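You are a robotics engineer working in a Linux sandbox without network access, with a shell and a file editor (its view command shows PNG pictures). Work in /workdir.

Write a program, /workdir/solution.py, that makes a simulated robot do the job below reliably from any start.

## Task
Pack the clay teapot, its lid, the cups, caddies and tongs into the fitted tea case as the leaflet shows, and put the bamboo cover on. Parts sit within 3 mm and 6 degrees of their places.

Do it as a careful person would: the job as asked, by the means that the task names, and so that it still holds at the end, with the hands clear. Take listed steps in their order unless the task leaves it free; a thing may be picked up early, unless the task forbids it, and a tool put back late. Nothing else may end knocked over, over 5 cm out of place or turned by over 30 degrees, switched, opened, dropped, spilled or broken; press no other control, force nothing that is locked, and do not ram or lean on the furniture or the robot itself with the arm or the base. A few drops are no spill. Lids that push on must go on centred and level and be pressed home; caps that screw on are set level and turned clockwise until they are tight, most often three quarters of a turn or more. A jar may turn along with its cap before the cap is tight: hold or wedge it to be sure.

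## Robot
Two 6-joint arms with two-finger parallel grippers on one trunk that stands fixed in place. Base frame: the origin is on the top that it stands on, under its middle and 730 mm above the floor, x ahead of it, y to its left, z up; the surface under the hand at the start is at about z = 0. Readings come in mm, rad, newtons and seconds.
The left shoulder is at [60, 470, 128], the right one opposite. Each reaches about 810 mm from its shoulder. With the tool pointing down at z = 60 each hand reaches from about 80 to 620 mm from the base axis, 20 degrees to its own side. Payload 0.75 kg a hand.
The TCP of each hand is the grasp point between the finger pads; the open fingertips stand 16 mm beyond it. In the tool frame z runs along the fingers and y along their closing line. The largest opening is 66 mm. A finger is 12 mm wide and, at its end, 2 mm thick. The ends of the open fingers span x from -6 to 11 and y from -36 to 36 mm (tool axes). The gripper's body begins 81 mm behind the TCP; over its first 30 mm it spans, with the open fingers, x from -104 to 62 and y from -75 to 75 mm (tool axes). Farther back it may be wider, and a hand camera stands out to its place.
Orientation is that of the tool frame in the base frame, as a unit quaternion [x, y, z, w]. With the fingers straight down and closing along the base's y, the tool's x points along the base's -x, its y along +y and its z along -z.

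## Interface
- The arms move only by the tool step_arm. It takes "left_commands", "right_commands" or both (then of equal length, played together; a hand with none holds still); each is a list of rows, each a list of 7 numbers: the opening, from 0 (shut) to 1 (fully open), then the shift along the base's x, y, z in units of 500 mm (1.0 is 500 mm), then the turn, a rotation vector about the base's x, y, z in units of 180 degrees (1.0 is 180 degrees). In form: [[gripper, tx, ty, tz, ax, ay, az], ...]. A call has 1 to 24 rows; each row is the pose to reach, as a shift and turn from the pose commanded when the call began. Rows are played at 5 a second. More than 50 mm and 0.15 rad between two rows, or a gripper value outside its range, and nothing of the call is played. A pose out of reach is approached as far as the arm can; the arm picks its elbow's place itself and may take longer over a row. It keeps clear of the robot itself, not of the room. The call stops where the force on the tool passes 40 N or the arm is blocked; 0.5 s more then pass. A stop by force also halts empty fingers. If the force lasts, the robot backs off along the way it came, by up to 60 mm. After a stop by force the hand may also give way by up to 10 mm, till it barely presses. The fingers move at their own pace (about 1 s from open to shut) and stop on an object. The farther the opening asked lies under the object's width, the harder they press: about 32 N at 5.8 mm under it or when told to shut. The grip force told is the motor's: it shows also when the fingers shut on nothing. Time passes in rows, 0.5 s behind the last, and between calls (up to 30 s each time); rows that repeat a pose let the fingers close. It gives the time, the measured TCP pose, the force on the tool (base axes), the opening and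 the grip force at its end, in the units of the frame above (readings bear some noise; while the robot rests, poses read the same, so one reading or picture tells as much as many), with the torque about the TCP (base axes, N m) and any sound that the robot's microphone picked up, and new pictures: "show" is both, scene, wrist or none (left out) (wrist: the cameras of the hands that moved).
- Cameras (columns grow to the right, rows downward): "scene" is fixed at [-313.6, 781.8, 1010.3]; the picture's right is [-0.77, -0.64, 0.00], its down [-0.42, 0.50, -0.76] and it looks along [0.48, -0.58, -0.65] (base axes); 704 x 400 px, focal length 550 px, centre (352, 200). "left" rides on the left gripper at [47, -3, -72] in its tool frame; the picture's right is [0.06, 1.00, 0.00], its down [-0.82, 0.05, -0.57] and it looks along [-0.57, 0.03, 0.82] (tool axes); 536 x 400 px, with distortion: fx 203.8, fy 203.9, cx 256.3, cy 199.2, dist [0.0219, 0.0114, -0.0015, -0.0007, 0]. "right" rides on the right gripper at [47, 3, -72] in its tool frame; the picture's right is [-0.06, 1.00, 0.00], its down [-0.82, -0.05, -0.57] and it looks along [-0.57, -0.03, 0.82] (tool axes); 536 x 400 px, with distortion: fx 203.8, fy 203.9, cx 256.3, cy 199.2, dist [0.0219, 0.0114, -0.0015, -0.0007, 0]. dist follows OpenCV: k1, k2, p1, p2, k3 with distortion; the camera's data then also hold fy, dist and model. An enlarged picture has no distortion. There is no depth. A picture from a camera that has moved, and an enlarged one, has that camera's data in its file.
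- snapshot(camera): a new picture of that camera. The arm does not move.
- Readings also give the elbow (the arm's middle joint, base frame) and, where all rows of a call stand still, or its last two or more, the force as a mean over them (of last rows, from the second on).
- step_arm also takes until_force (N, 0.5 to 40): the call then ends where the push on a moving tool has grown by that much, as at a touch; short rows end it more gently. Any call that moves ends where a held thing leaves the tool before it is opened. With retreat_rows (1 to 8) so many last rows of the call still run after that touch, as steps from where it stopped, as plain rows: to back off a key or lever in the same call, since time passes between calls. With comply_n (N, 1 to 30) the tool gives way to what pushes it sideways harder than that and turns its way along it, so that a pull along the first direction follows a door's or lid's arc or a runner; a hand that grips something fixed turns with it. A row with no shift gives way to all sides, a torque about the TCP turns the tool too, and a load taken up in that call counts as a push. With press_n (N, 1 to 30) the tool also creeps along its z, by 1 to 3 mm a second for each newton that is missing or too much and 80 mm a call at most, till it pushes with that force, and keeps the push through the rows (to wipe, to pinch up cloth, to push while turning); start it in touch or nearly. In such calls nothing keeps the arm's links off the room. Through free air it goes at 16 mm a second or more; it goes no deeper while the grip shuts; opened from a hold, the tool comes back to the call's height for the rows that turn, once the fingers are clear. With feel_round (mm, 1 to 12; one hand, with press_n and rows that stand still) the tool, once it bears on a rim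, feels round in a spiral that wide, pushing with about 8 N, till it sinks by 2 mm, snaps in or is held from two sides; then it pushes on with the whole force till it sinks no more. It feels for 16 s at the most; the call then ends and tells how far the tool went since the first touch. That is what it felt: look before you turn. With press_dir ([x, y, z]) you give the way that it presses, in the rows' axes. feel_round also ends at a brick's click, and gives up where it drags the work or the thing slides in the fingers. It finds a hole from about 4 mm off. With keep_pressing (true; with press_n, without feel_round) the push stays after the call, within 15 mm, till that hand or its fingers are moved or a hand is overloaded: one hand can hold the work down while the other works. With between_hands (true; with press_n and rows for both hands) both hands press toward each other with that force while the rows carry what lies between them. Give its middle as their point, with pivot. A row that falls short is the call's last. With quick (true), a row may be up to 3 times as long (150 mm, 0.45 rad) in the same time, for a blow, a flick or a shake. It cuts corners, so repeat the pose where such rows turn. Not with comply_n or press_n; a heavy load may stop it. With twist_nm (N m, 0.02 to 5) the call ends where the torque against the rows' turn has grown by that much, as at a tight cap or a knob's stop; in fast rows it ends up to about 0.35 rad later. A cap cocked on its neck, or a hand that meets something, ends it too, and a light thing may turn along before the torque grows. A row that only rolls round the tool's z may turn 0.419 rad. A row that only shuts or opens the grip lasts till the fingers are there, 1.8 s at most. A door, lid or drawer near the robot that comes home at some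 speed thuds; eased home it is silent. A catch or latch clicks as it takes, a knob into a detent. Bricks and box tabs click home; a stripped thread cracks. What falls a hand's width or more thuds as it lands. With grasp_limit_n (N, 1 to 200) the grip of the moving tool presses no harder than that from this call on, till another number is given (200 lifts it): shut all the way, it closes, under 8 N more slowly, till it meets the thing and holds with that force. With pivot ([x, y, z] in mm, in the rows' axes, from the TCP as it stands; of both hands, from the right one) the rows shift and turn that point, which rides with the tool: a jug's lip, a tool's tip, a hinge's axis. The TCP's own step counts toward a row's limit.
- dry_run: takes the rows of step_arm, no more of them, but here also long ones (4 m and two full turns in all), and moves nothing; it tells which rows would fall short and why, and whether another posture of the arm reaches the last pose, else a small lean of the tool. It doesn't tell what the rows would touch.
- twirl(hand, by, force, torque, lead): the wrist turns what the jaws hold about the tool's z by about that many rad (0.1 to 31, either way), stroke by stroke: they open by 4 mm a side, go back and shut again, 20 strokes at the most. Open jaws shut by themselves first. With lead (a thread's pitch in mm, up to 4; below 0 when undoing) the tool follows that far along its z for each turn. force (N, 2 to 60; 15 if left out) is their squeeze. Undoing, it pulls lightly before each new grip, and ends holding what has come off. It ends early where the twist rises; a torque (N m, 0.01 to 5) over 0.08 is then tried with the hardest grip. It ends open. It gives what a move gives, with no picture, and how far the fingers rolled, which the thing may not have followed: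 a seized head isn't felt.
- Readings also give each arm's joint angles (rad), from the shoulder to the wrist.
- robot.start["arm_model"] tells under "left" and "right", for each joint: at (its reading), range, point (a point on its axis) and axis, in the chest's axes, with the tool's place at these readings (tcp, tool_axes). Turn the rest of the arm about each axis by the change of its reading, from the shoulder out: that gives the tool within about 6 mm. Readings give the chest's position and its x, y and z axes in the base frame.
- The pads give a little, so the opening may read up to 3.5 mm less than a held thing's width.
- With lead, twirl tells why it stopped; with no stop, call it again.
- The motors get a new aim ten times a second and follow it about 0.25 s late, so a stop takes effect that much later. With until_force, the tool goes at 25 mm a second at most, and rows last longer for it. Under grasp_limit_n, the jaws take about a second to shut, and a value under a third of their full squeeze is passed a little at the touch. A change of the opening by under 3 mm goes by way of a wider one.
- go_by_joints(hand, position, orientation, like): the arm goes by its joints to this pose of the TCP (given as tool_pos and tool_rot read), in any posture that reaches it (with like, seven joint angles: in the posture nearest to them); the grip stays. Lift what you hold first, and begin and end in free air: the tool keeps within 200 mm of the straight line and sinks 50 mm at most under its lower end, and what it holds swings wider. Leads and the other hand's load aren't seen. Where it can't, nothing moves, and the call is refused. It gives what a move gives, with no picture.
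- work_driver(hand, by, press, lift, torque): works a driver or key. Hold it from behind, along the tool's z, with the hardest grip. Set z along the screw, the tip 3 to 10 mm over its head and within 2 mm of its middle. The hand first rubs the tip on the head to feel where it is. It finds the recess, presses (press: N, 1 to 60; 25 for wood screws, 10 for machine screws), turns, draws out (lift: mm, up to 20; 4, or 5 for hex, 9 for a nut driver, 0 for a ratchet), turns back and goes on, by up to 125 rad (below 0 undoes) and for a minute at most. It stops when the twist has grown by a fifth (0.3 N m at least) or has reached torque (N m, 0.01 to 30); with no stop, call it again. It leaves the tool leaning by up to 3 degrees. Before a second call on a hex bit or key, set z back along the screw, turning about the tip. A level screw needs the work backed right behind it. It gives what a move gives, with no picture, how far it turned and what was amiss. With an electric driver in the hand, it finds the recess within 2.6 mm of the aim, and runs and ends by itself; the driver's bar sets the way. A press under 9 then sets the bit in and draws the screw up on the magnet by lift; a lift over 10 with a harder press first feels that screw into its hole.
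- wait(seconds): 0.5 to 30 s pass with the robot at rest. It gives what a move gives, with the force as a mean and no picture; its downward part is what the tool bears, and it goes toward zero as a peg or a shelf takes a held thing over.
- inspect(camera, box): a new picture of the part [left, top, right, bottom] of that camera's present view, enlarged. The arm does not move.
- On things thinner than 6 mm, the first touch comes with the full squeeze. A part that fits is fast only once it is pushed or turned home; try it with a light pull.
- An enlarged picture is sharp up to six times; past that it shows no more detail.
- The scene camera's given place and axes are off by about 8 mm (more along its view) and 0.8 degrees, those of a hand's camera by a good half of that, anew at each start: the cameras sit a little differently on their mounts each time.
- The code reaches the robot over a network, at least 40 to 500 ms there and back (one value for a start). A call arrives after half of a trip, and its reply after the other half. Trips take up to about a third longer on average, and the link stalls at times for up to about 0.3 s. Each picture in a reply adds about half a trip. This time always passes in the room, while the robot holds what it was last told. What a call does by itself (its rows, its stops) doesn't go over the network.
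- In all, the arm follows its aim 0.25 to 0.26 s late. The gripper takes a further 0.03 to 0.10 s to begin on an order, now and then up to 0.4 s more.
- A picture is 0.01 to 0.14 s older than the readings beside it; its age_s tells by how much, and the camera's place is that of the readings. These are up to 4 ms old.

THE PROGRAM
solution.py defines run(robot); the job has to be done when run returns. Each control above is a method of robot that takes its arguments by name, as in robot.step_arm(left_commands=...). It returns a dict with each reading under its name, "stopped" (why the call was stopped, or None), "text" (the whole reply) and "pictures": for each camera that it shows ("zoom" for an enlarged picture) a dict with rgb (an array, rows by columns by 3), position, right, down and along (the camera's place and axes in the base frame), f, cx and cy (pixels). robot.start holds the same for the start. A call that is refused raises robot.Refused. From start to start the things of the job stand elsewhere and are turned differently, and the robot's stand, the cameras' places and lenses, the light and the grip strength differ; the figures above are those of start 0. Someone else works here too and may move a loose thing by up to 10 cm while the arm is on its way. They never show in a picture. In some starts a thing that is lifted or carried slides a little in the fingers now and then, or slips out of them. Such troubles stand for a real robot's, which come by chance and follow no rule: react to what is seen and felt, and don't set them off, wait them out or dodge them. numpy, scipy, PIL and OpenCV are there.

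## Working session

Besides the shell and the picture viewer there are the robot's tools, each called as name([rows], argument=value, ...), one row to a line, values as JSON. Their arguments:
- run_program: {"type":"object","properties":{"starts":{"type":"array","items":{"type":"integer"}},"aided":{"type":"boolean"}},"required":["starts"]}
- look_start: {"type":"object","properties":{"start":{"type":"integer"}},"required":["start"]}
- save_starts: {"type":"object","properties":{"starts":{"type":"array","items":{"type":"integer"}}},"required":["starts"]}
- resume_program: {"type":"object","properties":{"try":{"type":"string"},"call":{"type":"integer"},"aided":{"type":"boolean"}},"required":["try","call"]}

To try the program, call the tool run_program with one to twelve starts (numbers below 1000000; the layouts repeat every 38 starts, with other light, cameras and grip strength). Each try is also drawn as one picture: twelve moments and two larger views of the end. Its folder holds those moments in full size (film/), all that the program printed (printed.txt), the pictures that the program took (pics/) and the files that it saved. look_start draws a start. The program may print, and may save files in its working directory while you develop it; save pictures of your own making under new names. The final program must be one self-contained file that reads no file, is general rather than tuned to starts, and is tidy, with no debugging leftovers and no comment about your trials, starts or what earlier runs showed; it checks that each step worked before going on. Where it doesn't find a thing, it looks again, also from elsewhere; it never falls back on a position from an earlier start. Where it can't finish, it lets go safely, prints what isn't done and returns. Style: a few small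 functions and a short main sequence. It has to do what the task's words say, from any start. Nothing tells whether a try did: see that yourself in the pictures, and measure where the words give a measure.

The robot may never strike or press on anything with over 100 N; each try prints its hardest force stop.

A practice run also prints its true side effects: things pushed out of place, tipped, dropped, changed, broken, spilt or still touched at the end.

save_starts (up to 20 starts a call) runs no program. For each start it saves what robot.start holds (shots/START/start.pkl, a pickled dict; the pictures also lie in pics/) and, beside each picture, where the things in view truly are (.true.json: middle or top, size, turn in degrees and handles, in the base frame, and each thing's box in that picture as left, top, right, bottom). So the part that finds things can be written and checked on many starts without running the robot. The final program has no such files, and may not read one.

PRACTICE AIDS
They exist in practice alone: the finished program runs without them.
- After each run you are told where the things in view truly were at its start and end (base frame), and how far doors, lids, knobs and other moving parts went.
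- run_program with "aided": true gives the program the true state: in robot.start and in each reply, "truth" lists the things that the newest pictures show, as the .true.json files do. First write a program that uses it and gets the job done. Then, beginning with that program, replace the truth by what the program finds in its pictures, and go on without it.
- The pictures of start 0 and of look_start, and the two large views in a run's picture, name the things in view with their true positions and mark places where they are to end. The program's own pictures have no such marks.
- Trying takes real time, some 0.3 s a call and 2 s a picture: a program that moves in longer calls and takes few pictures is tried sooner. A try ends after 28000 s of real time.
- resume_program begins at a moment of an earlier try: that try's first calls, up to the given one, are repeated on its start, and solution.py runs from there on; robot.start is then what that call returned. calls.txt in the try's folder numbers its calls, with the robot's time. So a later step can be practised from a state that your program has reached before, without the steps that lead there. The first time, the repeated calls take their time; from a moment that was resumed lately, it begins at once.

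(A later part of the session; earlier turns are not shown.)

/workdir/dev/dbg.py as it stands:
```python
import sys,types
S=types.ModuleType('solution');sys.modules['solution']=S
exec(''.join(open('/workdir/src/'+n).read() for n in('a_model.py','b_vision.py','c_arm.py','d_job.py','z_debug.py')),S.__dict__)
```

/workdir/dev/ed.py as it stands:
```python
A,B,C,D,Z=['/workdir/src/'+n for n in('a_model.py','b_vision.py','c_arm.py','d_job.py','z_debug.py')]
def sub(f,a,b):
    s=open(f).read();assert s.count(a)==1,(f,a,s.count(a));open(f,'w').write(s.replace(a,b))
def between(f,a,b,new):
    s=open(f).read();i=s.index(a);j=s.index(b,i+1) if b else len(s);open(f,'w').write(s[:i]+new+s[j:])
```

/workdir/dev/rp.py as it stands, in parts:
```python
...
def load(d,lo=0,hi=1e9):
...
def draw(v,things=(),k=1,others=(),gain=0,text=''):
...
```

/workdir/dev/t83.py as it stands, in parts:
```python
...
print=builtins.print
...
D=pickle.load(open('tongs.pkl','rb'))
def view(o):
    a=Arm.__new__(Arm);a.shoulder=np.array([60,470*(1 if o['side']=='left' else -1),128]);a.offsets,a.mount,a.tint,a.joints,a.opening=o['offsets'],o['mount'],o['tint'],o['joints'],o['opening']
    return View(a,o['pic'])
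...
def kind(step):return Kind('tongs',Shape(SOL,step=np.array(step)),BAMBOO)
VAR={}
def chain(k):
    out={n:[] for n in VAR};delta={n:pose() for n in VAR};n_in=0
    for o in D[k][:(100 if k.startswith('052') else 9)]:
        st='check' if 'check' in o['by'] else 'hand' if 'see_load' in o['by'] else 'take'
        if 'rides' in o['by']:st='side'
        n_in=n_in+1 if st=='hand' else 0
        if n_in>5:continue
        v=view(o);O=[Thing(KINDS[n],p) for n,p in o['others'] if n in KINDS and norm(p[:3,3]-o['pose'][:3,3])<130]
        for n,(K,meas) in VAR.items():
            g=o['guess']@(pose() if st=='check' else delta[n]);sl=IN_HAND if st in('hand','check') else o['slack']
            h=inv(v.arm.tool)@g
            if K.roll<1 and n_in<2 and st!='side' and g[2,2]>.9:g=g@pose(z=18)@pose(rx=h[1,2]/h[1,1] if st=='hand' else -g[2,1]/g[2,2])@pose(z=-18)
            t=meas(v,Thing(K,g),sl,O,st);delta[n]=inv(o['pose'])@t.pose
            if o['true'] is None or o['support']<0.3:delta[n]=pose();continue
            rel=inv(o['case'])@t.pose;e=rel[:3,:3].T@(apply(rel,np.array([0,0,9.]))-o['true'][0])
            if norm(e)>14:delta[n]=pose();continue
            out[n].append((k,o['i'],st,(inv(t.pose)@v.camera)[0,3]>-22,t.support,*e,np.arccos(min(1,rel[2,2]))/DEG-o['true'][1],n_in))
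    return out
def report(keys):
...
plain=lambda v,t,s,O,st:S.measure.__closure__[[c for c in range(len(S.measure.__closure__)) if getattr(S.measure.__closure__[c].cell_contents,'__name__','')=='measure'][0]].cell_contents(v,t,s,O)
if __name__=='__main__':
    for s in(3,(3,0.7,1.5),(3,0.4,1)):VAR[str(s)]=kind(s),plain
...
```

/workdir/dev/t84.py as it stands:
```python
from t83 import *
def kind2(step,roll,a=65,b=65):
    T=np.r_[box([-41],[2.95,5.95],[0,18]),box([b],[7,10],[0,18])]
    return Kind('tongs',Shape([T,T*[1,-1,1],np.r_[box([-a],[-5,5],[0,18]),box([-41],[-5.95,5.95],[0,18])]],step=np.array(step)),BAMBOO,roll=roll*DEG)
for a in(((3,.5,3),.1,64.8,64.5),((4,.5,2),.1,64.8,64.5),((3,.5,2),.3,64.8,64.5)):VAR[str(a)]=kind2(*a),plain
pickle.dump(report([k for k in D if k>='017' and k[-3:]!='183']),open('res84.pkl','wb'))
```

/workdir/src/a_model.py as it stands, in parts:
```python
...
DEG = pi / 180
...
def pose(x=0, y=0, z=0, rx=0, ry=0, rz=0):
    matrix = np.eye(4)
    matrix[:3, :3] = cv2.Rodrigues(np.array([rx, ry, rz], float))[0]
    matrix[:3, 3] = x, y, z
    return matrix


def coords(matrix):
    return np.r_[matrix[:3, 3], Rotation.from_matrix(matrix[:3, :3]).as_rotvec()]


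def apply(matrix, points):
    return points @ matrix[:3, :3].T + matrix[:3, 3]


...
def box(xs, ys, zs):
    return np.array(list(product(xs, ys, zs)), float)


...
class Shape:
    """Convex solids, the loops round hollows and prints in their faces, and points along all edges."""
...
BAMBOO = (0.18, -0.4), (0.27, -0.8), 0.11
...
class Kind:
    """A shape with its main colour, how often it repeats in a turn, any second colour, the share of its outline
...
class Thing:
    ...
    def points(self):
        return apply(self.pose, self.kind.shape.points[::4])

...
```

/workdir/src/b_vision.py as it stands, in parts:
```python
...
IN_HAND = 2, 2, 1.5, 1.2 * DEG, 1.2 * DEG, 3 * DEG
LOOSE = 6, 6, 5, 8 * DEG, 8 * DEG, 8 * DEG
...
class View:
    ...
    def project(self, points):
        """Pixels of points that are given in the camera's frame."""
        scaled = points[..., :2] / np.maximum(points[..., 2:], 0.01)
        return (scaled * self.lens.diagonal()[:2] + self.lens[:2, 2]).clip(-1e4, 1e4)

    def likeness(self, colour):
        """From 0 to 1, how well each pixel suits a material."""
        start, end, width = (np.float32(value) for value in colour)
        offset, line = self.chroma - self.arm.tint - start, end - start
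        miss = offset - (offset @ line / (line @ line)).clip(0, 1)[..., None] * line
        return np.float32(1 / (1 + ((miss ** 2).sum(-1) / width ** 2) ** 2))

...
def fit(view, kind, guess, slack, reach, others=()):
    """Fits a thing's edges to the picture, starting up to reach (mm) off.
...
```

```bash
cd /workdir/dev; python - <<'EOF'
from ed import *
sub('t83.py',"            t=meas(","""            h=inv(v.arm.tool)@g
            if K.roll<1 and n_in<2 and st!='side' and g[2,2]>.9:g=g@pose(z=18)@pose(rx=h[1,2]/h[1,1] if st=='hand' else -g[2,1]/g[2,2])@pose(z=-18)
            t=meas(""")
sub('t84.py',"((3,.7,1.5),.1,64.8,64.5),((3,.5,3),.1,64.8,64.5),((4,.5,2),.1,64.8,64.5)","((3,.5,3),.1,64.8,64.5),((4,.5,2),.1,64.8,64.5),((3,.5,2),.3,64.8,64.5)")
EOF
time OMP_NUM_THREADS=1 OPENBLAS_NUM_THREADS=1 python t84.py
python - <<'EOF'
import pickle
res=pickle.load(open('res84.pkl','rb'))
for n in res[0]:
    print(n)
    for r in res:
        for x in r[n]:
            if x[2]=='hand' and (abs(x[5])>1.6 or abs(x[8])>2.2 or abs(x[7])>2.2):print('  ',*x[:4],*['%.2f'%v for v in x[4:9]],x[9])
EOF
```

```text
== ((3, 0.5, 3), 0.1, 64.8, 64.5)
 take tipsnear 0 n  96 sup 0.79 min 0.52 | x  0.80±1.96 y  0.18±0.76 z  0.57±2.40 tilt  0.02±3.81 17_142 17_146 18_159 20_184 52_195 52_200 52_205 52_208
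 take tipsnear 1 n 109 sup 0.75 min 0.59 | x -0.23±1.99 y  0.04±0.91 z  0.14±1.53 tilt  0.07±1.43 17_142 18_155 18_156 20_178 20_182 52_200
 hand tipsnear 0 n 137 sup 0.76 min 0.45 | x -0.08±0.79 y -0.02±0.38 z  0.82±1.64 tilt -0.12±1.12 52_205
 hand tipsnear 1 n 146 sup 0.72 min 0.58 | x  0.01±0.69 y  0.10±0.45 z -0.46±0.52 tilt  0.15±0.74 52_200 52_205
check tipsnear 0 n  24 sup 0.83 min 0.63 | x  0.44±1.11 y  0.13±0.67 z -0.69±2.28 tilt -1.09±5.15 17_143 52_197 52_205 52_208
check tipsnear 1 n  21 sup 0.69 min 0.60 | x -0.06±1.48 y -0.16±0.35 z -0.45±0.94 tilt  0.18±0.82 52_200
 side tipsnear 1 n  13 sup 0.72 min 0.51 | x -0.28±1.85 y -0.03±0.41 z -0.11±0.16 tilt -0.21±0.33 52_200
== ((4, 0.5, 2), 0.1, 64.8, 64.5)
 take tipsnear 0 n  96 sup 0.79 min 0.55 | x  0.95±1.55 y  0.17±0.76 z  0.80±2.07 tilt -0.02±3.62 17_142 17_146 18_159 20_184 52_195 52_203 52_205 52_208
 take tipsnear 1 n 109 sup 0.75 min 0.57 | x -0.35±2.06 y  0.05±0.91 z -0.01±1.48 tilt  0.15±1.42 17_142 18_155 18_156 20_178 20_182 52_200
 hand tipsnear 0 n 136 sup 0.75 min 0.37 | x -0.05±0.89 y -0.01±0.43 z  0.68±2.16 tilt -0.15±0.93 52_205
 hand tipsnear 1 n 146 sup 0.71 min 0.53 | x -0.18±1.26 y  0.09±0.45 z -0.60±0.61 tilt  0.20±0.75 52_200 52_205
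check tipsnear 0 n  24 sup 0.81 min 0.57 | x  0.43±1.10 y  0.13±0.66 z -0.66±2.28 tilt -1.08±5.17 17_143 52_197 52_205 52_208
check tipsnear 1 n  21 sup 0.70 min 0.61 | x -0.14±1.25 y -0.17±0.35 z -0.80±1.10 tilt  0.44±0.63 52_200
 side tipsnear 1 n  13 sup 0.72 min 0.67 | x  0.21±0.39 y -0.02±0.42 z -0.13±0.17 tilt -0.22±0.35
== ((3, 0.5, 2), 0.3, 64.8, 64.5)
 take tipsnear 0 n  96 sup 0.79 min 0.57 | x  0.81±1.95 y  0.21±0.75 z  0.38±2.56 tilt -0.08±3.60 17_142 17_146 18_159 20_184 52_195 52_200 52_203 52_205 52_208
 take tipsnear 1 n 109 sup 0.75 min 0.56 | x -0.32±2.04 y  0.04±0.91 z  0.06±1.51 tilt  0.11±1.46 17_142 18_155 18_156 20_178 20_182 52_200
 hand tipsnear 0 n 137 sup 0.76 min 0.46 | x -0.11±0.71 y -0.03±0.38 z  0.79±1.61 tilt -0.25±0.78 52_205
 hand tipsnear 1 n 146 sup 0.72 min 0.56 | x -0.09±0.96 y  0.10±0.45 z -0.50±0.56 tilt  0.08±0.69 52_200 52_205
check tipsnear 0 n  24 sup 0.82 min 0.61 | x  0.41±1.12 y  0.14±0.67 z -0.82±2.29 tilt -1.19±5.18 17_143 52_195 52_197 52_205 52_208
check tipsnear 1 n  21 sup 0.70 min 0.60 | x -0.07±1.53 y -0.17±0.35 z -0.47±0.90 tilt  0.21±0.82 52_200
 side tipsnear 1 n  13 sup 0.71 min 0.48 | x -0.30±1.90 y -0.02±0.42 z -0.12±0.16 tilt -0.20±0.33 52_200
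((3, 0.5, 3), 0.1, 64.8, 64.5)
   017_start150 106 hand False 0.75 -1.73 -0.44 1.39 -0.55 3
   017_start150 114 hand False 0.70 -1.73 -0.70 1.18 0.86 5
   018_start153 115 hand True 0.58 -0.22 -0.62 -0.60 -2.44 5
   018_start159 104 hand False 0.71 -1.05 -0.21 2.74 1.03 2
   018_start159 106 hand False 0.67 -0.33 -0.32 3.23 -0.20 3
   018_start159 114 hand False 0.71 -0.80 -0.17 2.86 1.55 5
   019_start164 111 hand False 0.81 0.77 -0.34 2.66 -0.68 1
   019_start172 105 hand False 0.70 -0.74 0.42 2.79 -0.09 2
   019_start172 107 hand False 0.74 -0.47 0.15 2.92 0.73 3
   019_start172 109 hand False 0.73 -1.18 0.40 2.61 0.75 4
   019_start172 115 hand False 0.62 -0.09 0.49 2.86 1.51 5
   020_start181 128 hand False 0.68 -0.59 -0.01 3.11 -1.47 1
   020_start181 130 hand False 0.68 -1.08 0.12 3.18 1.58 2
   020_start185 133 hand False 0.79 -0.47 -0.14 2.91 2.54 3
   052_start195 106 hand False 0.78 -0.73 -0.66 3.13 1.21 3
   052_start195 108 hand False 0.74 -0.06 -0.01 3.44 1.12 4
   052_start195 144 hand False 0.66 0.66 0.61 -3.96 -0.89 1
   052_start195 156 hand False 0.77 0.23 -0.34 2.37 -1.73 5
   052_start200 101 hand True 0.60 -2.95 0.12 -1.67 -0.28 1
   052_start200 103 hand True 0.63 -3.31 -0.29 -1.39 -0.51 2
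   052_start200 105 hand True 0.62 -3.01 -0.24 -1.14 -0.13 3
   052_start203 150 hand False 0.62 -0.26 -0.70 2.74 -1.57 5
   052_start205 114 hand True 0.65 -2.31 -0.17 -2.07 -1.76 5
   052_start205 140 hand False 0.55 4.04 -0.06 2.53 8.91 1
   052_start205 142 hand False 0.69 -0.91 -0.47 2.78 -1.00 2
   052_start205 144 hand False 0.64 -1.35 -0.59 3.65 -1.51 3
   052_start205 146 hand False 0.66 -1.26 -0.35 3.54 -1.05 4
   052_start205 329 hand False 0.45 3.41 1.24 -10.96 -3.43 1
   052_start205 331 hand False 0.49 0.10 1.40 -6.24 -0.77 2
   052_start205 341 hand False 0.65 -1.24 -0.10 3.08 -0.92 5
   052_start208 106 hand False 0.81 1.71 -0.11 -1.20 0.10 2
   052_start208 182 hand True 0.63 0.45 -0.35 -1.85 2.80 2
   052_start208 184 hand True 0.59 0.30 0.12 -0.95 2.58 3
   052_start208 186 hand True 0.61 -0.13 -0.02 -1.29 2.93 4
   052_start208 192 hand True 0.60 0.09 -0.31 -2.07 2.82 5
((4, 0.5, 2), 0.1, 64.8, 64.5)
   017_start150 104 hand False 0.79 -1.62 0.23 1.42 -0.73 2
   017_start150 106 hand False 0.74 -1.80 -0.43 1.48 -0.50 3
   017_start150 114 hand False 0.70 -1.73 -0.67 1.19 0.86 5
   018_start153 115 hand True 0.59 -0.30 -0.60 -0.70 -2.40 5
   018_start159 104 hand False 0.70 -1.04 -0.21 2.74 1.03 2
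   018_start159 106 hand False 0.64 -0.34 -0.33 3.28 -0.18 3
   019_start164 111 hand False 0.79 0.78 -0.34 2.66 -0.68 1
   019_start169 104 hand False 0.74 1.67 0.42 -1.19 -0.82 1
   019_start172 107 hand False 0.75 -0.40 0.13 2.45 0.69 3
   019_start172 109 hand False 0.72 -1.21 0.40 3.14 1.06 4
   019_start172 115 hand False 0.60 -0.01 0.49 3.03 1.75 5
   020_start181 128 hand False 0.65 -0.58 0.05 3.05 -1.47 1
   020_start181 130 hand False 0.68 -1.07 -0.00 3.26 1.62 2
   020_start185 133 hand False 0.78 -0.44 -0.16 2.84 2.57 3
   052_start195 106 hand False 0.78 -0.73 -0.66 3.10 1.22 3
   052_start195 108 hand False 0.75 -0.02 -0.00 3.40 1.18 4
   052_start195 156 hand False 0.74 0.08 -0.39 3.22 -2.04 5
   052_start200 101 hand True 0.53 -6.18 0.00 -2.85 -0.02 1
   052_start200 103 hand True 0.55 -6.73 -0.40 -2.61 -0.46 2
   052_start200 105 hand True 0.58 -6.37 -0.38 -2.24 -0.59 3
   052_start200 107 hand True 0.57 -6.77 -0.56 -2.42 -0.48 4
   052_start200 113 hand True 0.62 -5.13 0.05 -1.82 -0.00 5
   052_start205 114 hand True 0.63 -2.42 -0.18 -2.19 -1.85 5
   052_start205 140 hand False 0.68 -1.21 0.13 2.97 -0.21 1
   052_start205 142 hand False 0.72 -0.89 -0.44 2.71 -1.03 2
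   052_start205 144 hand False 0.66 -1.34 -0.59 3.65 -1.53 3
   052_start205 146 hand False 0.67 -1.25 -0.38 3.51 -1.07 4
   052_start205 152 hand False 0.66 -0.72 -0.33 2.84 -0.27 5
   052_start205 329 hand False 0.47 3.40 1.25 -10.94 -3.44 1
   052_start205 331 hand False 0.42 3.61 2.13 -12.20 -0.10 2
   052_start205 333 hand False 0.37 4.60 1.79 -12.53 1.88 3
   052_start205 341 hand False 0.69 -1.21 0.65 2.62 -4.36 5
   052_start208 106 hand False 0.81 1.69 -0.09 -1.21 0.14 2
   052_start208 182 hand True 0.63 0.46 -0.36 -1.78 2.79 2
   052_start208 184 hand True 0.61 0.37 0.08 -0.76 2.52 3
   052_start208 186 hand True 0.62 -0.06 -0.06 -1.14 2.90 4
   052_start208 192 hand True 0.59 0.19 -0.35 -1.88 2.76 5
((3, 0.5, 2), 0.3, 64.8, 64.5)
   017_start150 106 hand False 0.75 -1.67 -0.47 1.28 -0.76 3
   017_start150 114 hand False 0.71 -1.71 -0.70 1.15 0.82 5
   018_start153 115 hand True 0.58 -0.17 -0.59 -0.55 -2.43 5
   018_start159 104 hand False 0.69 -1.01 -0.21 2.50 0.96 2
   018_start159 106 hand False 0.66 -0.32 -0.32 3.17 -0.21 3
   018_start159 114 hand False 0.71 -0.77 -0.16 2.73 1.38 5
   019_start164 111 hand False 0.81 0.78 -0.34 2.64 -0.69 1
   019_start172 109 hand False 0.72 -1.21 0.42 2.82 0.74 4
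   019_start172 115 hand False 0.62 -0.02 0.49 2.89 1.57 5
   020_start181 128 hand False 0.67 -0.58 -0.01 3.02 -1.52 1
   020_start181 130 hand False 0.71 -1.08 0.07 3.12 1.27 2
   020_start185 133 hand False 0.81 -0.44 -0.24 2.81 2.06 3
   052_start195 106 hand False 0.79 -0.71 -0.65 2.90 0.94 3
   052_start195 108 hand False 0.73 -0.03 -0.00 3.28 0.99 4
   052_start195 144 hand False 0.67 0.62 0.59 -3.77 -0.90 1
   052_start195 156 hand False 0.76 0.08 -0.40 3.16 -1.98 5
   052_start200 101 hand True 0.56 -4.92 0.06 -2.17 0.03 1
   052_start200 103 hand True 0.62 -4.68 -0.34 -1.89 -0.58 2
   052_start200 105 hand True 0.61 -4.10 -0.29 -1.34 -0.52 3
   052_start200 107 hand True 0.60 -4.77 -0.47 -1.70 -0.59 4
   052_start200 113 hand True 0.63 -3.21 -0.18 -2.65 -1.65 5
   052_start203 150 hand False 0.61 -0.25 -0.72 2.71 -1.60 5
   052_start205 114 hand True 0.64 -2.29 -0.16 -2.01 -1.77 5
   052_start205 140 hand False 0.69 -1.20 0.12 2.87 -0.28 1
   052_start205 142 hand False 0.71 -0.90 -0.47 2.66 -0.96 2
   052_start205 144 hand False 0.65 -1.34 -0.60 3.65 -1.50 3
   052_start205 146 hand False 0.66 -1.23 -0.37 3.45 -1.03 4
   052_start205 329 hand False 0.46 3.40 1.24 -10.93 -3.46 1
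   052_start205 331 hand False 0.47 0.10 1.42 -6.25 -0.75 2
   052_start205 341 hand False 0.66 -1.21 -0.09 2.92 -0.87 5
   052_start208 106 hand False 0.81 1.69 -0.09 -1.18 0.09 2
   052_start208 182 hand True 0.63 0.49 -0.33 -1.71 2.44 2
   052_start208 186 hand True 0.62 -0.04 0.02 -1.07 2.25 4
real	2m31.571s
user	4m43.139s
sys	0m1.158s
```

```bash
cd /workdir/dev; cat > t85.py <<'EOF'
from t83 import *
def kind2(step,roll,a=65,b=65):
    T=np.r_[box([-41],[2.95,5.95],[0,18]),box([b],[7,10],[0,18])]
    return Kind('tongs',Shape([T,T*[1,-1,1],np.r_[box([-a],[-5,5],[0,18]),box([-41],[-5.95,5.95],[0,18])]],step=np.array(step)),BAMBOO,roll=roll*DEG)
def multi(view,thing,slack,others,st):
    starts=[(thing.pose,slack),*((pose(z=-slip)@thing.pose,LOOSE) for slip in(0,8,16) if slack is IN_HAND)]
    starts+=[(thing.pose@pose(x),slack) for x in(-7,7) if slack is not IN_HAND]
    fits=[fit(view,thing.kind,*start,reach,others) for start in starts for reach in(2,5,10)]
    return max(fits,key=lambda seen:seen.support-min(norm(coords(inv(thing.pose)@seen.pose)/slack)/40,0.14))
for a in((3,.3,64.8,64.5),((3,1.5,3),.3,64.8,64.5),((3,1,3),.3,64.8,64.5)):VAR[str(a)]=kind2(*a),multi
res=report([k for k in D if k>='017_start146' and k[-3:]!='183'])
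for n in res[0]:
    print(n)
    for r in res:
        b=[x for x in r[n] if (x[2]=='hand' or x[0][-3:]=='200') and (abs(x[5])>1.6 or abs(x[8])>2.2 or abs(x[7])>2.2)]
        if b:print('  ',b[0][0],*['%d%s(%.1f %.1f %.1f)'%(x[1],x[2][0],x[5],x[7],x[8]) for x in b])
EOF
time OMP_NUM_THREADS=1 OPENBLAS_NUM_THREADS=1 python t85.py
```

```text
== (3, 0.3, 64.8, 64.5)
 take tipsnear 0 n  88 sup 0.85 min 0.54 | x  1.16±1.41 y  0.20±0.69 z -0.46±1.94 tilt -0.28±2.66 17_146 18_159 19_165 20_181 20_184 52_195 52_197 52_203 52_205
 take tipsnear 1 n  97 sup 0.75 min 0.59 | x -0.63±2.56 y -0.00±0.94 z -0.07±1.45 tilt -0.16±1.50 18_155 18_163 19_164 20_178 20_182 52_200
 hand tipsnear 0 n 127 sup 0.81 min 0.63 | x  0.10±0.57 y  0.01±0.39 z -0.14±1.10 tilt -0.36±1.01 52_195 52_197 52_203 52_205 52_208
 hand tipsnear 1 n 127 sup 0.73 min 0.52 | x -0.24±1.05 y  0.08±0.45 z -0.36±0.52 tilt -0.04±0.66 52_200
check tipsnear 0 n  23 sup 0.88 min 0.73 | x  0.53±1.51 y  0.16±0.70 z -1.72±2.55 tilt -2.14±4.98 52_195 52_197 52_203 52_205 52_208
check tipsnear 1 n  18 sup 0.73 min 0.59 | x -0.66±1.65 y -0.22±0.33 z -0.49±0.97 tilt  0.16±0.52 52_200
 side tipsnear 1 n  13 sup 0.69 min 0.62 | x  0.38±1.30 y  0.08±0.48 z -0.19±0.30 tilt -0.31±0.29 52_203
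== ((3, 1.5, 3), 0.3, 64.8, 64.5)
 take tipsnear 0 n  88 sup 0.84 min 0.53 | x  1.17±1.38 y  0.17±0.69 z  0.12±1.97 tilt -0.30±2.68 17_146 18_159 20_184 52_195 52_197 52_203 52_205
 take tipsnear 1 n  96 sup 0.75 min 0.60 | x -0.12±2.01 y  0.00±0.94 z  0.10±1.23 tilt  0.01±1.11 18_155 18_156 20_178 20_182 52_200
 hand tipsnear 0 n 127 sup 0.80 min 0.48 | x  0.05±0.62 y  0.01±0.38 z  0.14±1.38 tilt -0.33±0.88 52_197 52_205
 hand tipsnear 1 n 127 sup 0.72 min 0.47 | x -0.15±1.00 y  0.08±0.45 z -0.40±0.51 tilt -0.01±0.67 52_200
check tipsnear 0 n  23 sup 0.86 min 0.70 | x  0.29±1.21 y  0.15±0.69 z -1.19±2.14 tilt -1.88±5.16 52_195 52_197 52_203 52_205 52_208
check tipsnear 1 n  18 sup 0.71 min 0.59 | x -0.45±2.06 y -0.22±0.34 z -0.44±0.99 tilt  0.18±0.99 52_200
 side tipsnear 1 n  13 sup 0.71 min 0.64 | x  0.30±0.75 y  0.03±0.45 z -0.14±0.25 tilt -0.27±0.29 52_203
== ((3, 1, 3), 0.3, 64.8, 64.5)
 take tipsnear 0 n  88 sup 0.83 min 0.56 | x  1.10±1.37 y  0.17±0.69 z  0.40±2.12 tilt -0.07±2.79 17_146 18_159 20_184 52_195 52_197 52_203 52_205 52_208
 take tipsnear 1 n  96 sup 0.75 min 0.60 | x -0.09±2.00 y -0.00±0.95 z  0.04±1.24 tilt  0.04±1.15 18_155 18_156 20_178 20_182 52_195 52_200
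 hand tipsnear 0 n 127 sup 0.78 min 0.41 | x  0.03±0.66 y -0.01±0.38 z  0.20±1.51 tilt -0.32±0.84 52_205
 hand tipsnear 1 n 127 sup 0.72 min 0.49 | x -0.11±1.03 y  0.08±0.45 z -0.41±0.52 tilt  0.01±0.67 52_200
check tipsnear 0 n  23 sup 0.85 min 0.70 | x  0.42±1.14 y  0.14±0.68 z -1.03±2.12 tilt -1.62±5.19 52_195 52_197 52_203 52_205 52_208
check tipsnear 1 n  18 sup 0.71 min 0.59 | x -0.32±2.02 y -0.22±0.34 z -0.39±0.96 tilt  0.11±0.99 52_200
 side tipsnear 1 n  13 sup 0.72 min 0.71 | x  0.20±0.39 y  0.01±0.41 z -0.13±0.16 tilt -0.22±0.28
(3, 0.3, 64.8, 64.5)
   018_start153 115h(-0.2 -0.3 -2.9)
   019_start170 104h(0.7 -3.5 -0.2) 106h(0.5 -2.2 0.4)
   020_start181 130h(0.5 -2.3 2.9) 132h(1.0 -3.1 2.9)
   052_start195 114h(0.2 -0.3 -3.1) 144h(0.3 -2.7 -0.8)
   052_start197 102h(-0.1 -2.3 -0.1) 114h(0.7 1.1 -3.2) 150h(0.5 -1.9 -2.9)
   052_start200 91t(-5.4 -0.4 0.0) 93t(-2.0 0.2 0.1) 95t(-4.9 -0.0 0.1) 101h(-5.2 -2.3 0.0) 103h(-4.5 -1.7 -0.4) 105h(-4.6 -1.5 -0.6) 107h(-4.9 -1.7 -0.6) 113h(-5.2 -1.6 -0.0) 117c(-7.1 -3.5 -1.5) 127t(0.4 2.6 0.9) 129t(1.3 3.6 -0.7)
   052_start203 102h(0.2 -4.5 -0.1) 114h(0.1 -0.8 -3.2)
   052_start205 152h(-0.4 -3.6 0.2) 329h(-0.7 -1.1 -4.3) 331h(-1.1 -0.0 -2.6)
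   052_start208 116h(0.2 -1.4 -3.2) 154h(0.6 -0.2 -2.4) 182h(0.5 -1.4 2.3)
((3, 1.5, 3), 0.3, 64.8, 64.5)
   018_start153 115h(0.1 -0.3 -2.8)
   019_start172 105h(-0.7 2.3 -0.5) 109h(-1.2 2.2 0.4)
   020_start181 128h(-0.4 1.4 -2.4)
   052_start195 114h(0.4 -1.2 -2.4)
   052_start197 114h(0.7 2.2 -3.5) 150h(0.5 -2.0 -2.4)
   052_start200 91t(-5.3 -0.4 0.0) 93t(-2.9 -0.4 0.2) 95t(-5.1 -0.5 0.4) 101h(-3.3 -1.6 -0.1) 103h(-4.5 -1.5 -0.5) 105h(-4.1 -1.2 -0.6) 107h(-4.8 -1.7 -0.6) 113h(-5.1 -1.6 0.1) 117c(-8.6 -3.8 -3.5) 127t(0.3 2.6 0.6) 129t(0.9 3.0 0.6)
   052_start205 152h(-0.2 -3.9 -0.0) 329h(3.1 -10.1 -3.9) 331h(0.1 -6.2 -0.8)
   052_start208 154h(0.4 0.3 -2.3) 182h(0.5 -1.5 2.4)
((3, 1, 3), 0.3, 64.8, 64.5)
   018_start153 115h(0.0 -0.3 -2.7)
   020_start181 128h(-0.4 1.6 -2.4)
   052_start195 114h(0.2 -0.8 -2.7)
   052_start200 91t(-3.5 -1.2 0.3) 93t(-2.8 -0.3 0.3) 95t(-4.3 -0.1 0.5) 101h(-3.4 -1.7 -0.1) 103h(-4.5 -1.7 -0.4) 105h(-4.8 -1.5 -0.7) 107h(-4.8 -1.7 -0.6) 113h(-5.1 -1.6 0.1) 117c(-8.3 -3.6 -3.6) 127t(0.3 2.5 0.4) 129t(0.8 3.1 0.6)
   052_start205 329h(3.5 -13.1 -4.4) 331h(0.1 -6.2 -0.8) 341h(-1.3 3.3 -0.9)
   052_start208 106h(1.6 -1.1 0.1) 154h(0.2 1.1 -2.3) 182h(0.5 -1.5 2.4)
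real	2m30.055s
user	4m43.092s
sys	0m1.103s
```

```bash
cd /workdir/dev; cat > t86.py <<'EOF'
from t83 import *
ims=[]
for k,n in(('052_start200',91),('052_start200',105),('052_start205',106)):
  for o in D[k]:
    if o['i']==n:
        v=view(o);K=kind((3,1,3));rel=inv(o['case'])@o['pose'];e=apply(rel,np.array([0,0,9.]))-o['true'][0]
        T=o['case']@pose(*-e)@rel;t=fit(v,K,T,(.3,.3,.3,.005,.005,.02),2);print(k,n,o['support'],t.support,coords(inv(T)@t.pose),o['tint'])
        uv=v.project(apply(inv(v.camera),t.points));c=((uv.min(0)+uv.max(0))/2)*[1,0]+[0,150];kk=3
        im=draw(v,[t],kk);lk=cv2.cvtColor(cv2.resize(np.uint8(255*v.likeness(BAMBOO)),None,fx=kk,fy=kk),cv2.COLOR_GRAY2BGR)
        raw=cv2.resize(o['pic']['rgb'][...,::-1],None,fx=kk,fy=kk)
        ims+=[cv2.getRectSubPix(i,(260,900),tuple(map(float,c*kk))) for i in(im,lk)]
cv2.imwrite('a.png',np.hstack(ims))
EOF
python t86.py
```

```text
052_start200 91 0.746998062133789 0.5932155372822179 [-0.2   0.81  0.11 -0.    0.    0.  ] [ 0.06 -0.04]
052_start200 105 0.6985997465467945 0.6728755018446181 [ 0.01 -0.13  0.21  0.    0.    0.  ] [ 0.06 -0.04]
052_start205 106 0.6514492235685649 0.5865252740782311 [-0.07  0.66 -0.11 -0.   -0.    0.  ] [-0.04  0.01]
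```

View /workdir/dev/a.png

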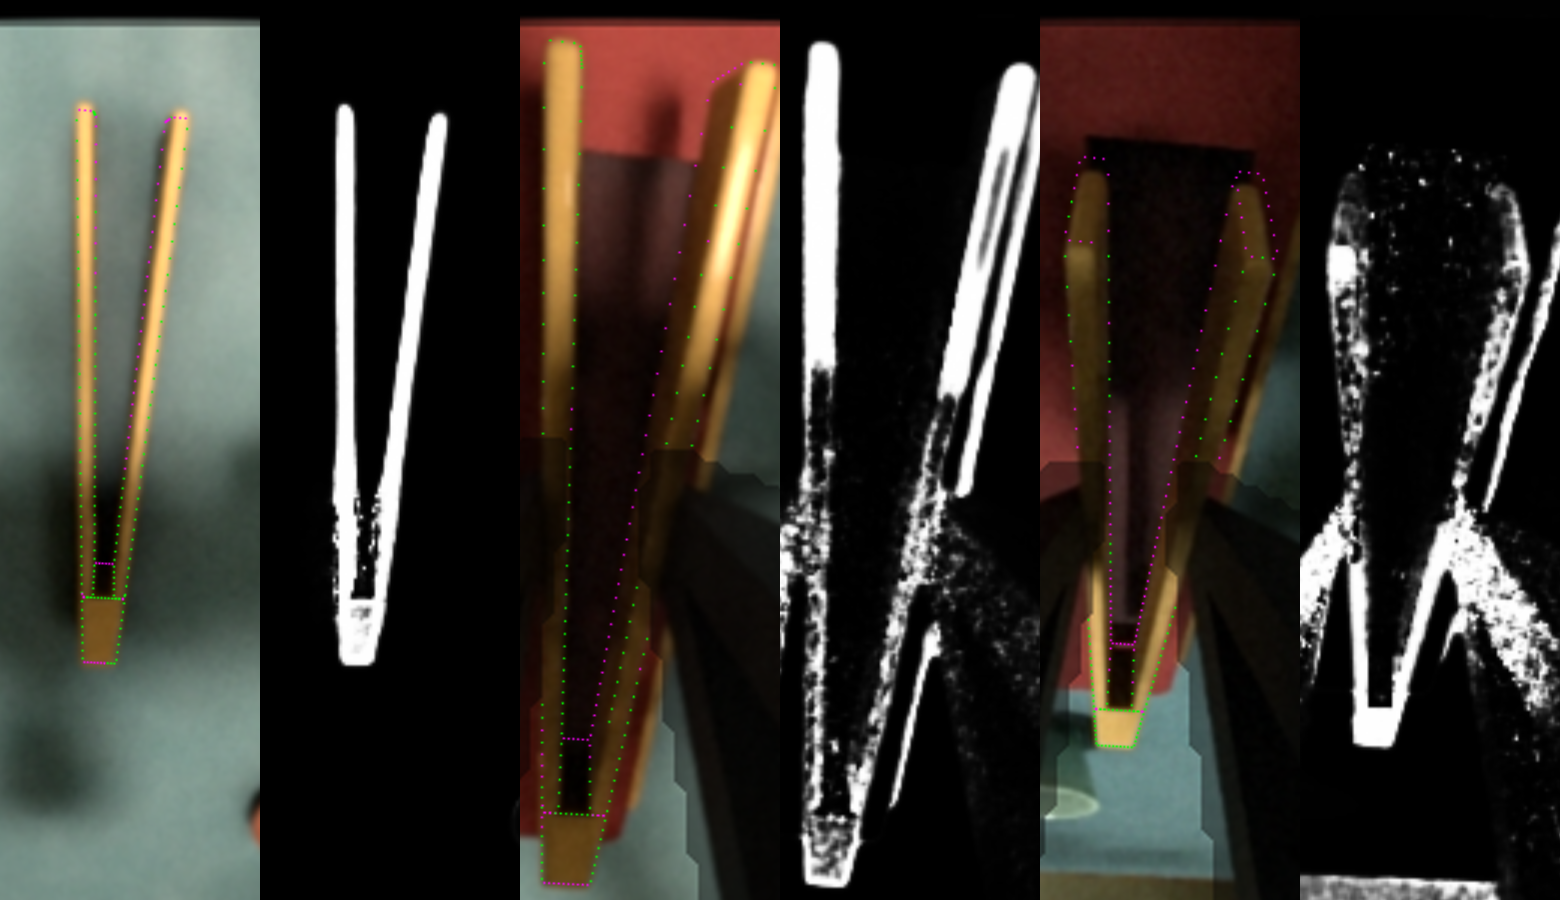

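```bash
cd /workdir/dev; cat > t87.py <<'EOF'
from t83 import *
def kind2(step,roll,drop,a=64.8,b=64.5):
    T=np.r_[box([-41],[2.95,5.95],[0,18]),box([b],[7,10],[0,18])]
    s=Shape([T,T*[1,-1,1],np.r_[box([-a],[-5,5],[0,18]),box([-41],[-5.95,5.95],[0,18])]],step=np.array(step))
    x,y,z=s.points.T;keep=(z>17.9)|(x<-41.1)|(x>b-.01)|((abs(y)>3.1+(x+41)*4.05/106)&(x>-40.9)&(drop<2))
    s.points,s.along,s.faces=s.points[keep],s.along[keep],[f[keep] for f in s.faces]
    return Kind('tongs',s,BAMBOO,roll=roll*DEG)
def show(res):
  for n in res[0]:
    print(n)
    for r in res:
        b=[x for x in r[n] if (x[2]=='hand' or x[0][-3:]=='200') and (abs(x[5])>1.6 or abs(x[8])>2.2 or abs(x[7])>2.2)]
        if b:print('  ',b[0][0],*['%d%s(%.1f %.1f %.1f)'%(x[1],x[2][0],x[5],x[7],x[8]) for x in b])
if __name__=='__main__':
    for a in(((3,1.5,3),.3,1),((3,1,3),.3,1),((3,1,3),.3,2),((3,.7,2),.3,1)):VAR[str(a)]=kind2(*a),plain
    show(report([k for k in D if k>='017_start146' and k[-3:]!='183']))
EOF
time OMP_NUM_THREADS=1 OPENBLAS_NUM_THREADS=1 python t87.py
```

```text
== ((3, 1.5, 3), 0.3, 1)
 take tipsnear 0 n  90 sup 0.86 min 0.29 | x  0.89±1.76 y  0.11±0.61 z -0.18±1.61 tilt -0.65±3.91 17_146 18_159 19_165 20_184 52_195 52_197 52_200 52_203 52_205
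 take tipsnear 1 n  97 sup 0.92 min 0.61 | x -0.17±2.02 y  0.01±0.93 z -0.12±1.31 tilt -0.07±1.46 18_155 18_156 20_178 20_182 52_200
 hand tipsnear 0 n 127 sup 0.85 min 0.68 | x  0.03±0.57 y -0.01±0.35 z  0.19±0.84 tilt -0.26±0.76
 hand tipsnear 1 n 127 sup 0.86 min 0.58 | x -0.21±1.29 y  0.08±0.45 z -0.52±0.57 tilt  0.08±0.71 52_200
check tipsnear 0 n  23 sup 0.87 min 0.33 | x  0.72±0.85 y -0.12±0.75 z -1.53±2.17 tilt -1.69±5.20 52_195 52_197 52_205 52_208
check tipsnear 1 n  18 sup 0.90 min 0.83 | x -0.48±2.13 y -0.21±0.38 z -0.75±1.05 tilt  0.12±1.08 52_200 52_205
 side tipsnear 1 n  13 sup 0.73 min 0.57 | x -0.14±2.56 y  0.08±0.45 z -0.22±0.17 tilt -0.24±0.28 52_195 52_200
== ((3, 1, 3), 0.3, 1)
 take tipsnear 0 n  90 sup 0.84 min 0.29 | x  0.83±1.81 y  0.10±0.61 z  0.25±1.68 tilt -0.52±4.31 17_146 18_159 20_184 52_195 52_197 52_200 52_205 52_208
 take tipsnear 1 n  97 sup 0.91 min 0.62 | x -0.09±2.00 y  0.01±0.93 z -0.13±1.30 tilt -0.03±1.55 18_155 18_156 20_178 20_182 52_200
 hand tipsnear 0 n 127 sup 0.83 min 0.68 | x -0.06±0.63 y -0.02±0.34 z  0.44±0.82 tilt -0.23±0.77 52_208
 hand tipsnear 1 n 127 sup 0.85 min 0.59 | x -0.18±1.31 y  0.08±0.45 z -0.54±0.59 tilt  0.12±0.72 52_200
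check tipsnear 0 n  23 sup 0.84 min 0.32 | x  0.73±1.01 y -0.13±0.75 z -1.28±1.98 tilt -1.75±5.23 52_195 52_197 52_203 52_205 52_208
check tipsnear 1 n  18 sup 0.89 min 0.78 | x -0.48±2.11 y -0.21±0.38 z -0.81±1.03 tilt  0.16±1.09 52_200 52_205
 side tipsnear 1 n  13 sup 0.73 min 0.55 | x -0.44±2.54 y  0.05±0.45 z -0.19±0.14 tilt -0.23±0.30 52_200
== ((3, 1, 3), 0.3, 2)
 take tipsnear 0 n  89 sup 0.86 min 0.72 | x  0.93±1.87 y  0.12±0.73 z  0.28±2.10 tilt -0.09±3.83 17_146 18_159 20_184 52_195 52_197 52_200 52_203 52_205 52_208
 take tipsnear 1 n  97 sup 0.91 min 0.66 | x  0.06±1.98 y  0.06±0.98 z  0.02±1.07 tilt  0.05±1.15 18_155 18_156 20_178 20_182 52_200
 hand tipsnear 0 n 127 sup 0.82 min 0.47 | x  0.04±0.68 y  0.01±0.41 z -0.02±2.32 tilt -0.03±1.22 52_205 52_208
 hand tipsnear 1 n 127 sup 0.85 min 0.55 | x -0.10±1.42 y  0.07±0.47 z -0.50±0.63 tilt  0.11±0.72 20_178 52_200
check tipsnear 0 n  23 sup 0.84 min 0.41 | x  0.58±0.92 y -0.16±0.75 z -0.90±1.94 tilt -1.50±5.20 52_197 52_203 52_205 52_208
check tipsnear 1 n  18 sup 0.88 min 0.73 | x -0.47±2.09 y -0.22±0.38 z -0.85±1.14 tilt  0.15±1.12 52_200 52_205
 side tipsnear 1 n  13 sup 0.85 min 0.63 | x -0.47±2.50 y  0.02±0.43 z -0.17±0.14 tilt -0.21±0.28 52_200
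== ((3, 0.7, 2), 0.3, 1)
 take tipsnear 0 n  90 sup 0.82 min 0.33 | x  0.76±1.79 y  0.09±0.62 z  0.51±1.72 tilt -0.47±4.38 17_146 18_159 20_184 52_195 52_197 52_200 52_205 52_208
 take tipsnear 1 n  97 sup 0.89 min 0.62 | x -0.14±2.01 y  0.01±0.93 z -0.22±1.28 tilt  0.06±1.53 18_155 18_156 20_178 20_182 52_200
 hand tipsnear 0 n 127 sup 0.80 min 0.63 | x -0.06±0.62 y -0.03±0.35 z  0.62±0.80 tilt -0.23±0.72
 hand tipsnear 1 n 127 sup 0.82 min 0.57 | x -0.20±1.29 y  0.07±0.45 z -0.65±0.64 tilt  0.16±0.77 52_200
check tipsnear 0 n  23 sup 0.82 min 0.31 | x  0.53±1.02 y -0.14±0.75 z -1.07±2.09 tilt -1.51±5.23 52_195 52_197 52_203 52_205 52_208
check tipsnear 1 n  18 sup 0.86 min 0.76 | x -0.34±1.50 y -0.20±0.38 z -0.86±0.79 tilt  0.37±1.00 52_200
 side tipsnear 1 n  13 sup 0.73 min 0.54 | x -0.28±1.88 y  0.02±0.43 z -0.16±0.16 tilt -0.21±0.31 52_200
((3, 1.5, 3), 0.3, 1)
   018_start153 115h(0.1 -0.3 -2.7)
   020_start178 132h(-1.6 -2.2 1.2)
   020_start181 128h(-0.4 1.3 -2.5)
   020_start185 133h(-0.3 0.8 2.4)
   052_start195 114h(0.4 -1.3 -2.3)
   052_start197 102h(-0.1 -2.2 -0.1) 150h(0.5 -1.9 -2.7)
   052_start200 91t(-4.2 -1.5 0.2) 93t(-5.0 -1.6 0.3) 95t(-6.6 -1.4 0.6) 101h(-6.1 -2.6 0.1) 103h(-6.5 -2.1 -0.3) 105h(-6.4 -2.2 -0.6) 107h(-6.1 -2.1 -0.5) 113h(-5.1 -1.7 0.1) 117c(-8.5 -3.8 -3.4) 120s(-8.3 -0.2 -0.3) 127t(-6.5 -4.3 0.1) 129t(-5.2 -4.0 -0.5) 131t(-5.2 -3.0 -0.6)
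   052_start205 152h(-0.0 -4.1 -0.0)
   052_start208 182h(0.5 -1.5 2.6) 184h(0.4 -0.1 2.4) 186h(0.2 -0.2 2.7) 192h(0.7 -0.8 2.4)
((3, 1, 3), 0.3, 1)
   018_start153 115h(0.3 -0.1 -2.6)
   020_start181 128h(-0.4 1.4 -2.5)
   020_start185 133h(-0.5 2.8 2.4)
   052_start195 114h(0.3 -1.0 -2.5)
   052_start200 91t(-4.1 -1.7 0.3) 93t(-4.9 -1.9 0.5) 95t(-6.0 -1.1 0.6) 101h(-6.1 -2.8 0.0) 103h(-6.5 -2.3 -0.4) 105h(-6.3 -2.2 -0.6) 107h(-6.7 -2.4 -0.5) 113h(-5.1 -1.7 -0.0) 117c(-8.5 -3.8 -3.4) 120s(-9.2 -0.2 -0.3) 127t(-6.5 -4.3 -0.2) 129t(-5.3 -3.7 -0.9) 131t(-5.2 -3.0 -0.6)
   052_start205 140h(-1.1 2.5 -0.4) 142h(-0.9 2.3 -1.0) 341h(-1.3 3.2 -0.9)
   052_start208 106h(1.7 -1.1 0.1) 116h(0.3 -1.8 -3.0) 182h(0.5 -1.5 2.7) 184h(0.5 -0.3 2.4) 186h(0.3 -0.3 2.7) 192h(0.7 -0.8 2.4)
((3, 1, 3), 0.3, 2)
   018_start153 115h(0.3 -0.1 -2.6)
   020_start178 132h(4.1 2.0 -0.6) 134h(4.4 1.4 1.1)
   020_start181 128h(-0.4 1.4 -2.5)
   020_start185 133h(-0.5 2.8 2.4)
   052_start200 91t(-4.1 -1.7 0.3) 93t(-4.9 -1.9 0.5) 95t(-6.0 -1.1 0.6) 101h(-6.1 -2.8 0.0) 103h(-6.5 -2.3 -0.4) 105h(-6.3 -2.2 -0.6) 107h(-6.7 -2.4 -0.5) 113h(-5.1 -1.7 -0.0) 117c(-8.4 -4.5 -3.6) 120s(-9.0 -0.2 -0.3) 127t(-6.5 -4.3 -0.2) 129t(-5.3 -3.6 -0.9) 131t(-5.2 -3.0 -0.6)
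   052_start205 140h(-1.1 2.5 -0.4) 142h(-0.9 2.4 -1.0) 329h(1.7 -11.4 1.4) 331h(1.5 -11.4 3.3) 333h(2.1 -10.8 4.9) 335h(1.6 -11.2 6.8) 341h(1.1 -9.6 5.7)
   052_start208 106h(1.7 -1.1 0.1) 116h(0.3 -1.8 -3.0) 182h(0.5 -1.5 2.7) 184h(0.5 -0.3 2.4) 186h(0.2 -0.3 2.7) 192h(0.7 -0.8 2.4)
((3, 0.7, 2), 0.3, 1)
   017_start150 114h(-1.7 1.0 0.8)
   018_start153 115h(0.3 -0.1 -2.6)
   018_start159 104h(-1.1 2.9 1.0) 106h(-0.3 3.1 -0.2)
   020_start181 128h(-0.4 1.5 -2.4)
   052_start195 156h(0.2 2.6 -1.7)
   052_start200 91t(-4.0 -1.8 0.3) 93t(-4.9 -2.0 0.5) 95t(-6.6 -1.4 0.6) 101h(-6.2 -2.8 -0.0) 103h(-6.6 -2.3 -0.4) 105h(-6.3 -2.3 -0.6) 107h(-6.7 -2.5 -0.6) 113h(-4.5 -3.8 -2.1) 117c(-6.1 -3.3 -3.0) 120s(-6.7 0.1 -0.3) 127t(-6.5 -4.3 -0.0) 129t(-5.3 -3.9 -0.7) 131t(-5.2 -3.0 -0.6)
   052_start203 114h(0.2 -1.6 -2.3)
   052_start205 140h(-1.1 2.6 -0.3) 142h(-0.9 2.4 -1.1) 341h(-1.3 3.2 -0.9)
   052_start208 106h(1.7 -1.1 0.1) 182h(0.5 -1.6 2.7) 184h(0.5 -0.5 2.3) 186h(0.1 -0.7 2.7) 192h(0.5 -1.3 2.5)
real	2m36.407s
user	4m50.468s
sys	0m1.433s
```

```bash
cd /workdir/dev; cat > t88.py <<'EOF'
from t87 import *
def mk(xs,hand):
  def multi(view,thing,slack,others,st):
    starts=[(thing.pose,slack),*((pose(z=-slip)@thing.pose,LOOSE) for slip in(0,8,16) if slack is IN_HAND)]
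    starts+=[(thing.pose@pose(x),slack) for x in xs if hand or slack is not IN_HAND]
    fits=[fit(view,thing.kind,*start,reach,others) for start in starts for reach in(2,5,10)]
    return max(fits,key=lambda seen:seen.support-min(norm(coords(inv(thing.pose)@seen.pose)/slack)/40,0.14))
  return multi
VAR['1.5']=kind2((3,1.5,3),.3,1),mk((-6,6),1)
VAR['1']=kind2((3,1,3),.3,1),mk((-6,6),1)
VAR['4,1']=kind2((4,1,3),.3,1),mk((-6,6),1)
show(report([k for k in D if k>='018_start157' and k[-3:]!='183']))
EOF
time OMP_NUM_THREADS=1 OPENBLAS_NUM_THREADS=1 python t88.py
```

```text
== 1.5
 take tipsnear 0 n  79 sup 0.88 min 0.64 | x  1.33±1.56 y  0.15±0.70 z  0.04±1.84 tilt -0.20±2.52 18_159 19_165 19_170 20_184 52_195 52_197 52_203 52_205
 take tipsnear 1 n  69 sup 0.92 min 0.73 | x -0.45±1.36 y  0.11±0.66 z  0.06±1.32 tilt -0.09±1.32 20_178 20_182 52_200
 hand tipsnear 0 n 111 sup 0.85 min 0.68 | x  0.03±0.57 y  0.03±0.30 z  0.17±0.88 tilt -0.23±0.88 52_205
 hand tipsnear 1 n  90 sup 0.86 min 0.57 | x -0.01±0.54 y  0.13±0.47 z -0.42±0.50 tilt  0.12±0.75
check tipsnear 0 n  20 sup 0.86 min 0.33 | x  0.71±0.62 y -0.08±0.79 z -1.79±2.33 tilt -2.16±5.46 52_195 52_197 52_203 52_205 52_208
check tipsnear 1 n  13 sup 0.90 min 0.83 | x -0.70±2.44 y -0.22±0.41 z -0.82±1.16 tilt -0.04±1.23 52_200 52_205
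 side tipsnear 1 n  13 sup 0.75 min 0.73 | x  0.18±0.42 y  0.04±0.43 z -0.17±0.18 tilt -0.25±0.29
== 1
 take tipsnear 0 n  79 sup 0.86 min 0.64 | x  1.19±1.43 y  0.13±0.69 z  0.41±1.86 tilt  0.00±2.69 18_159 20_184 52_195 52_197 52_205 52_208
 take tipsnear 1 n  69 sup 0.91 min 0.73 | x -0.30±1.26 y  0.11±0.66 z  0.10±1.38 tilt -0.04±1.34 20_178 20_182 52_200
 hand tipsnear 0 n 112 sup 0.82 min 0.44 | x  0.02±0.65 y  0.04±0.35 z  0.20±1.43 tilt -0.27±0.93 52_205 52_208
 hand tipsnear 1 n  90 sup 0.85 min 0.58 | x  0.04±0.51 y  0.13±0.47 z -0.41±0.49 tilt  0.16±0.75
check tipsnear 0 n  20 sup 0.84 min 0.32 | x  0.83±0.96 y -0.09±0.79 z -1.50±2.16 tilt -2.30±5.49 52_195 52_197 52_203 52_205 52_208
check tipsnear 1 n  13 sup 0.90 min 0.85 | x -0.01±0.93 y -0.20±0.41 z -0.63±0.88 tilt -0.02±1.11 52_205
 side tipsnear 1 n  13 sup 0.75 min 0.73 | x  0.21±0.44 y  0.03±0.42 z -0.16±0.16 tilt -0.28±0.33
== 4,1
 take tipsnear 0 n  80 sup 0.84 min 0.63 | x  1.16±1.49 y  0.16±0.77 z  0.34±2.23 tilt -0.37±3.77 18_159 20_184 20_185 52_195 52_197 52_205 52_208
 take tipsnear 1 n  69 sup 0.90 min 0.72 | x -0.30±1.28 y  0.11±0.66 z  0.06±1.35 tilt -0.01±1.34 20_178 20_182 20_187
 hand tipsnear 0 n 112 sup 0.80 min 0.43 | x  0.01±0.67 y  0.05±0.37 z  0.21±1.73 tilt -0.18±0.95 52_205
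 hand tipsnear 1 n  90 sup 0.84 min 0.58 | x  0.02±0.53 y  0.13±0.47 z -0.48±0.52 tilt  0.19±0.78
check tipsnear 0 n  20 sup 0.82 min 0.32 | x  0.78±0.90 y -0.09±0.78 z -1.44±2.16 tilt -1.98±5.53 52_195 52_197 52_203 52_205 52_208
check tipsnear 1 n  13 sup 0.88 min 0.83 | x  0.01±0.53 y -0.20±0.40 z -0.72±0.56 tilt  0.13±1.15 52_200
 side tipsnear 1 n  13 sup 0.75 min 0.73 | x  0.25±0.38 y  0.04±0.42 z -0.17±0.16 tilt -0.24±0.30
1.5
   020_start178 132h(-1.6 -2.2 1.3)
   020_start181 128h(-0.4 1.4 -2.4)
   020_start185 133h(-0.3 1.2 2.2)
   052_start195 114h(0.4 -1.3 -2.3)
   052_start197 102h(-0.1 -2.2 -0.1) 150h(0.5 -2.1 -2.5)
   052_start200 91t(-3.8 -1.5 0.2) 95t(-4.8 -0.5 0.3) 117c(-8.5 -3.8 -3.4) 127t(0.4 2.4 0.6) 129t(1.0 2.9 0.7)
   052_start205 152h(-0.0 -4.1 -0.0) 331h(-1.0 -0.5 -3.3)
   052_start208 182h(0.5 -1.5 2.6) 184h(0.4 -0.1 2.4) 186h(0.2 -0.2 2.7) 192h(0.7 -0.8 2.4)
1
   020_start181 128h(-0.4 1.5 -2.4)
   020_start185 133h(-0.5 2.8 2.4)
   052_start195 114h(0.3 -1.0 -2.5)
   052_start200 91t(-3.3 -1.2 0.2) 117c(0.0 -1.8 -3.0) 127t(0.2 2.4 0.2) 129t(0.9 3.0 0.6)
   052_start205 140h(-1.1 2.5 -0.4) 142h(-0.9 2.3 -1.0) 329h(3.1 -10.1 -3.9) 331h(0.1 -6.2 -0.8)
   052_start208 106h(1.7 -1.1 0.1) 116h(0.2 -1.7 -3.1) 182h(0.5 -1.5 2.7) 184h(0.5 -0.3 2.4) 186h(0.3 -0.3 2.7) 192h(0.7 -0.8 2.4)
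4,1
   018_start159 104h(-1.0 2.7 1.0) 106h(-0.3 2.8 -0.3)
   020_start178 132h(-1.8 -2.4 1.3)
   020_start181 128h(-0.6 2.7 -1.7) 130h(-1.0 2.6 1.4)
   020_start185 133h(-0.4 2.8 2.5)
   052_start195 114h(0.3 -1.0 -2.5) 156h(0.2 2.3 -1.7)
   052_start200 91t(-2.1 -0.8 0.0) 117c(0.0 -2.2 -3.4) 127t(0.2 2.3 0.1) 129t(0.8 3.1 0.6)
   052_start203 102h(0.0 -3.0 1.5) 104h(0.5 -3.1 2.2) 106h(0.3 -3.4 -0.4) 108h(1.0 -3.7 0.3) 114h(0.9 -5.6 -2.0)
   052_start205 140h(-1.1 2.6 -0.4) 142h(-0.9 2.4 -1.0) 329h(3.1 -10.1 -3.9) 331h(0.1 -6.2 -0.8)
   052_start208 106h(1.7 -1.1 0.1) 182h(0.5 -1.5 2.7) 184h(0.5 -0.2 2.4) 186h(0.2 -0.5 2.7) 192h(0.7 -0.9 2.4)
real	2m29.790s
user	4m36.927s
sys	0m1.123s
```

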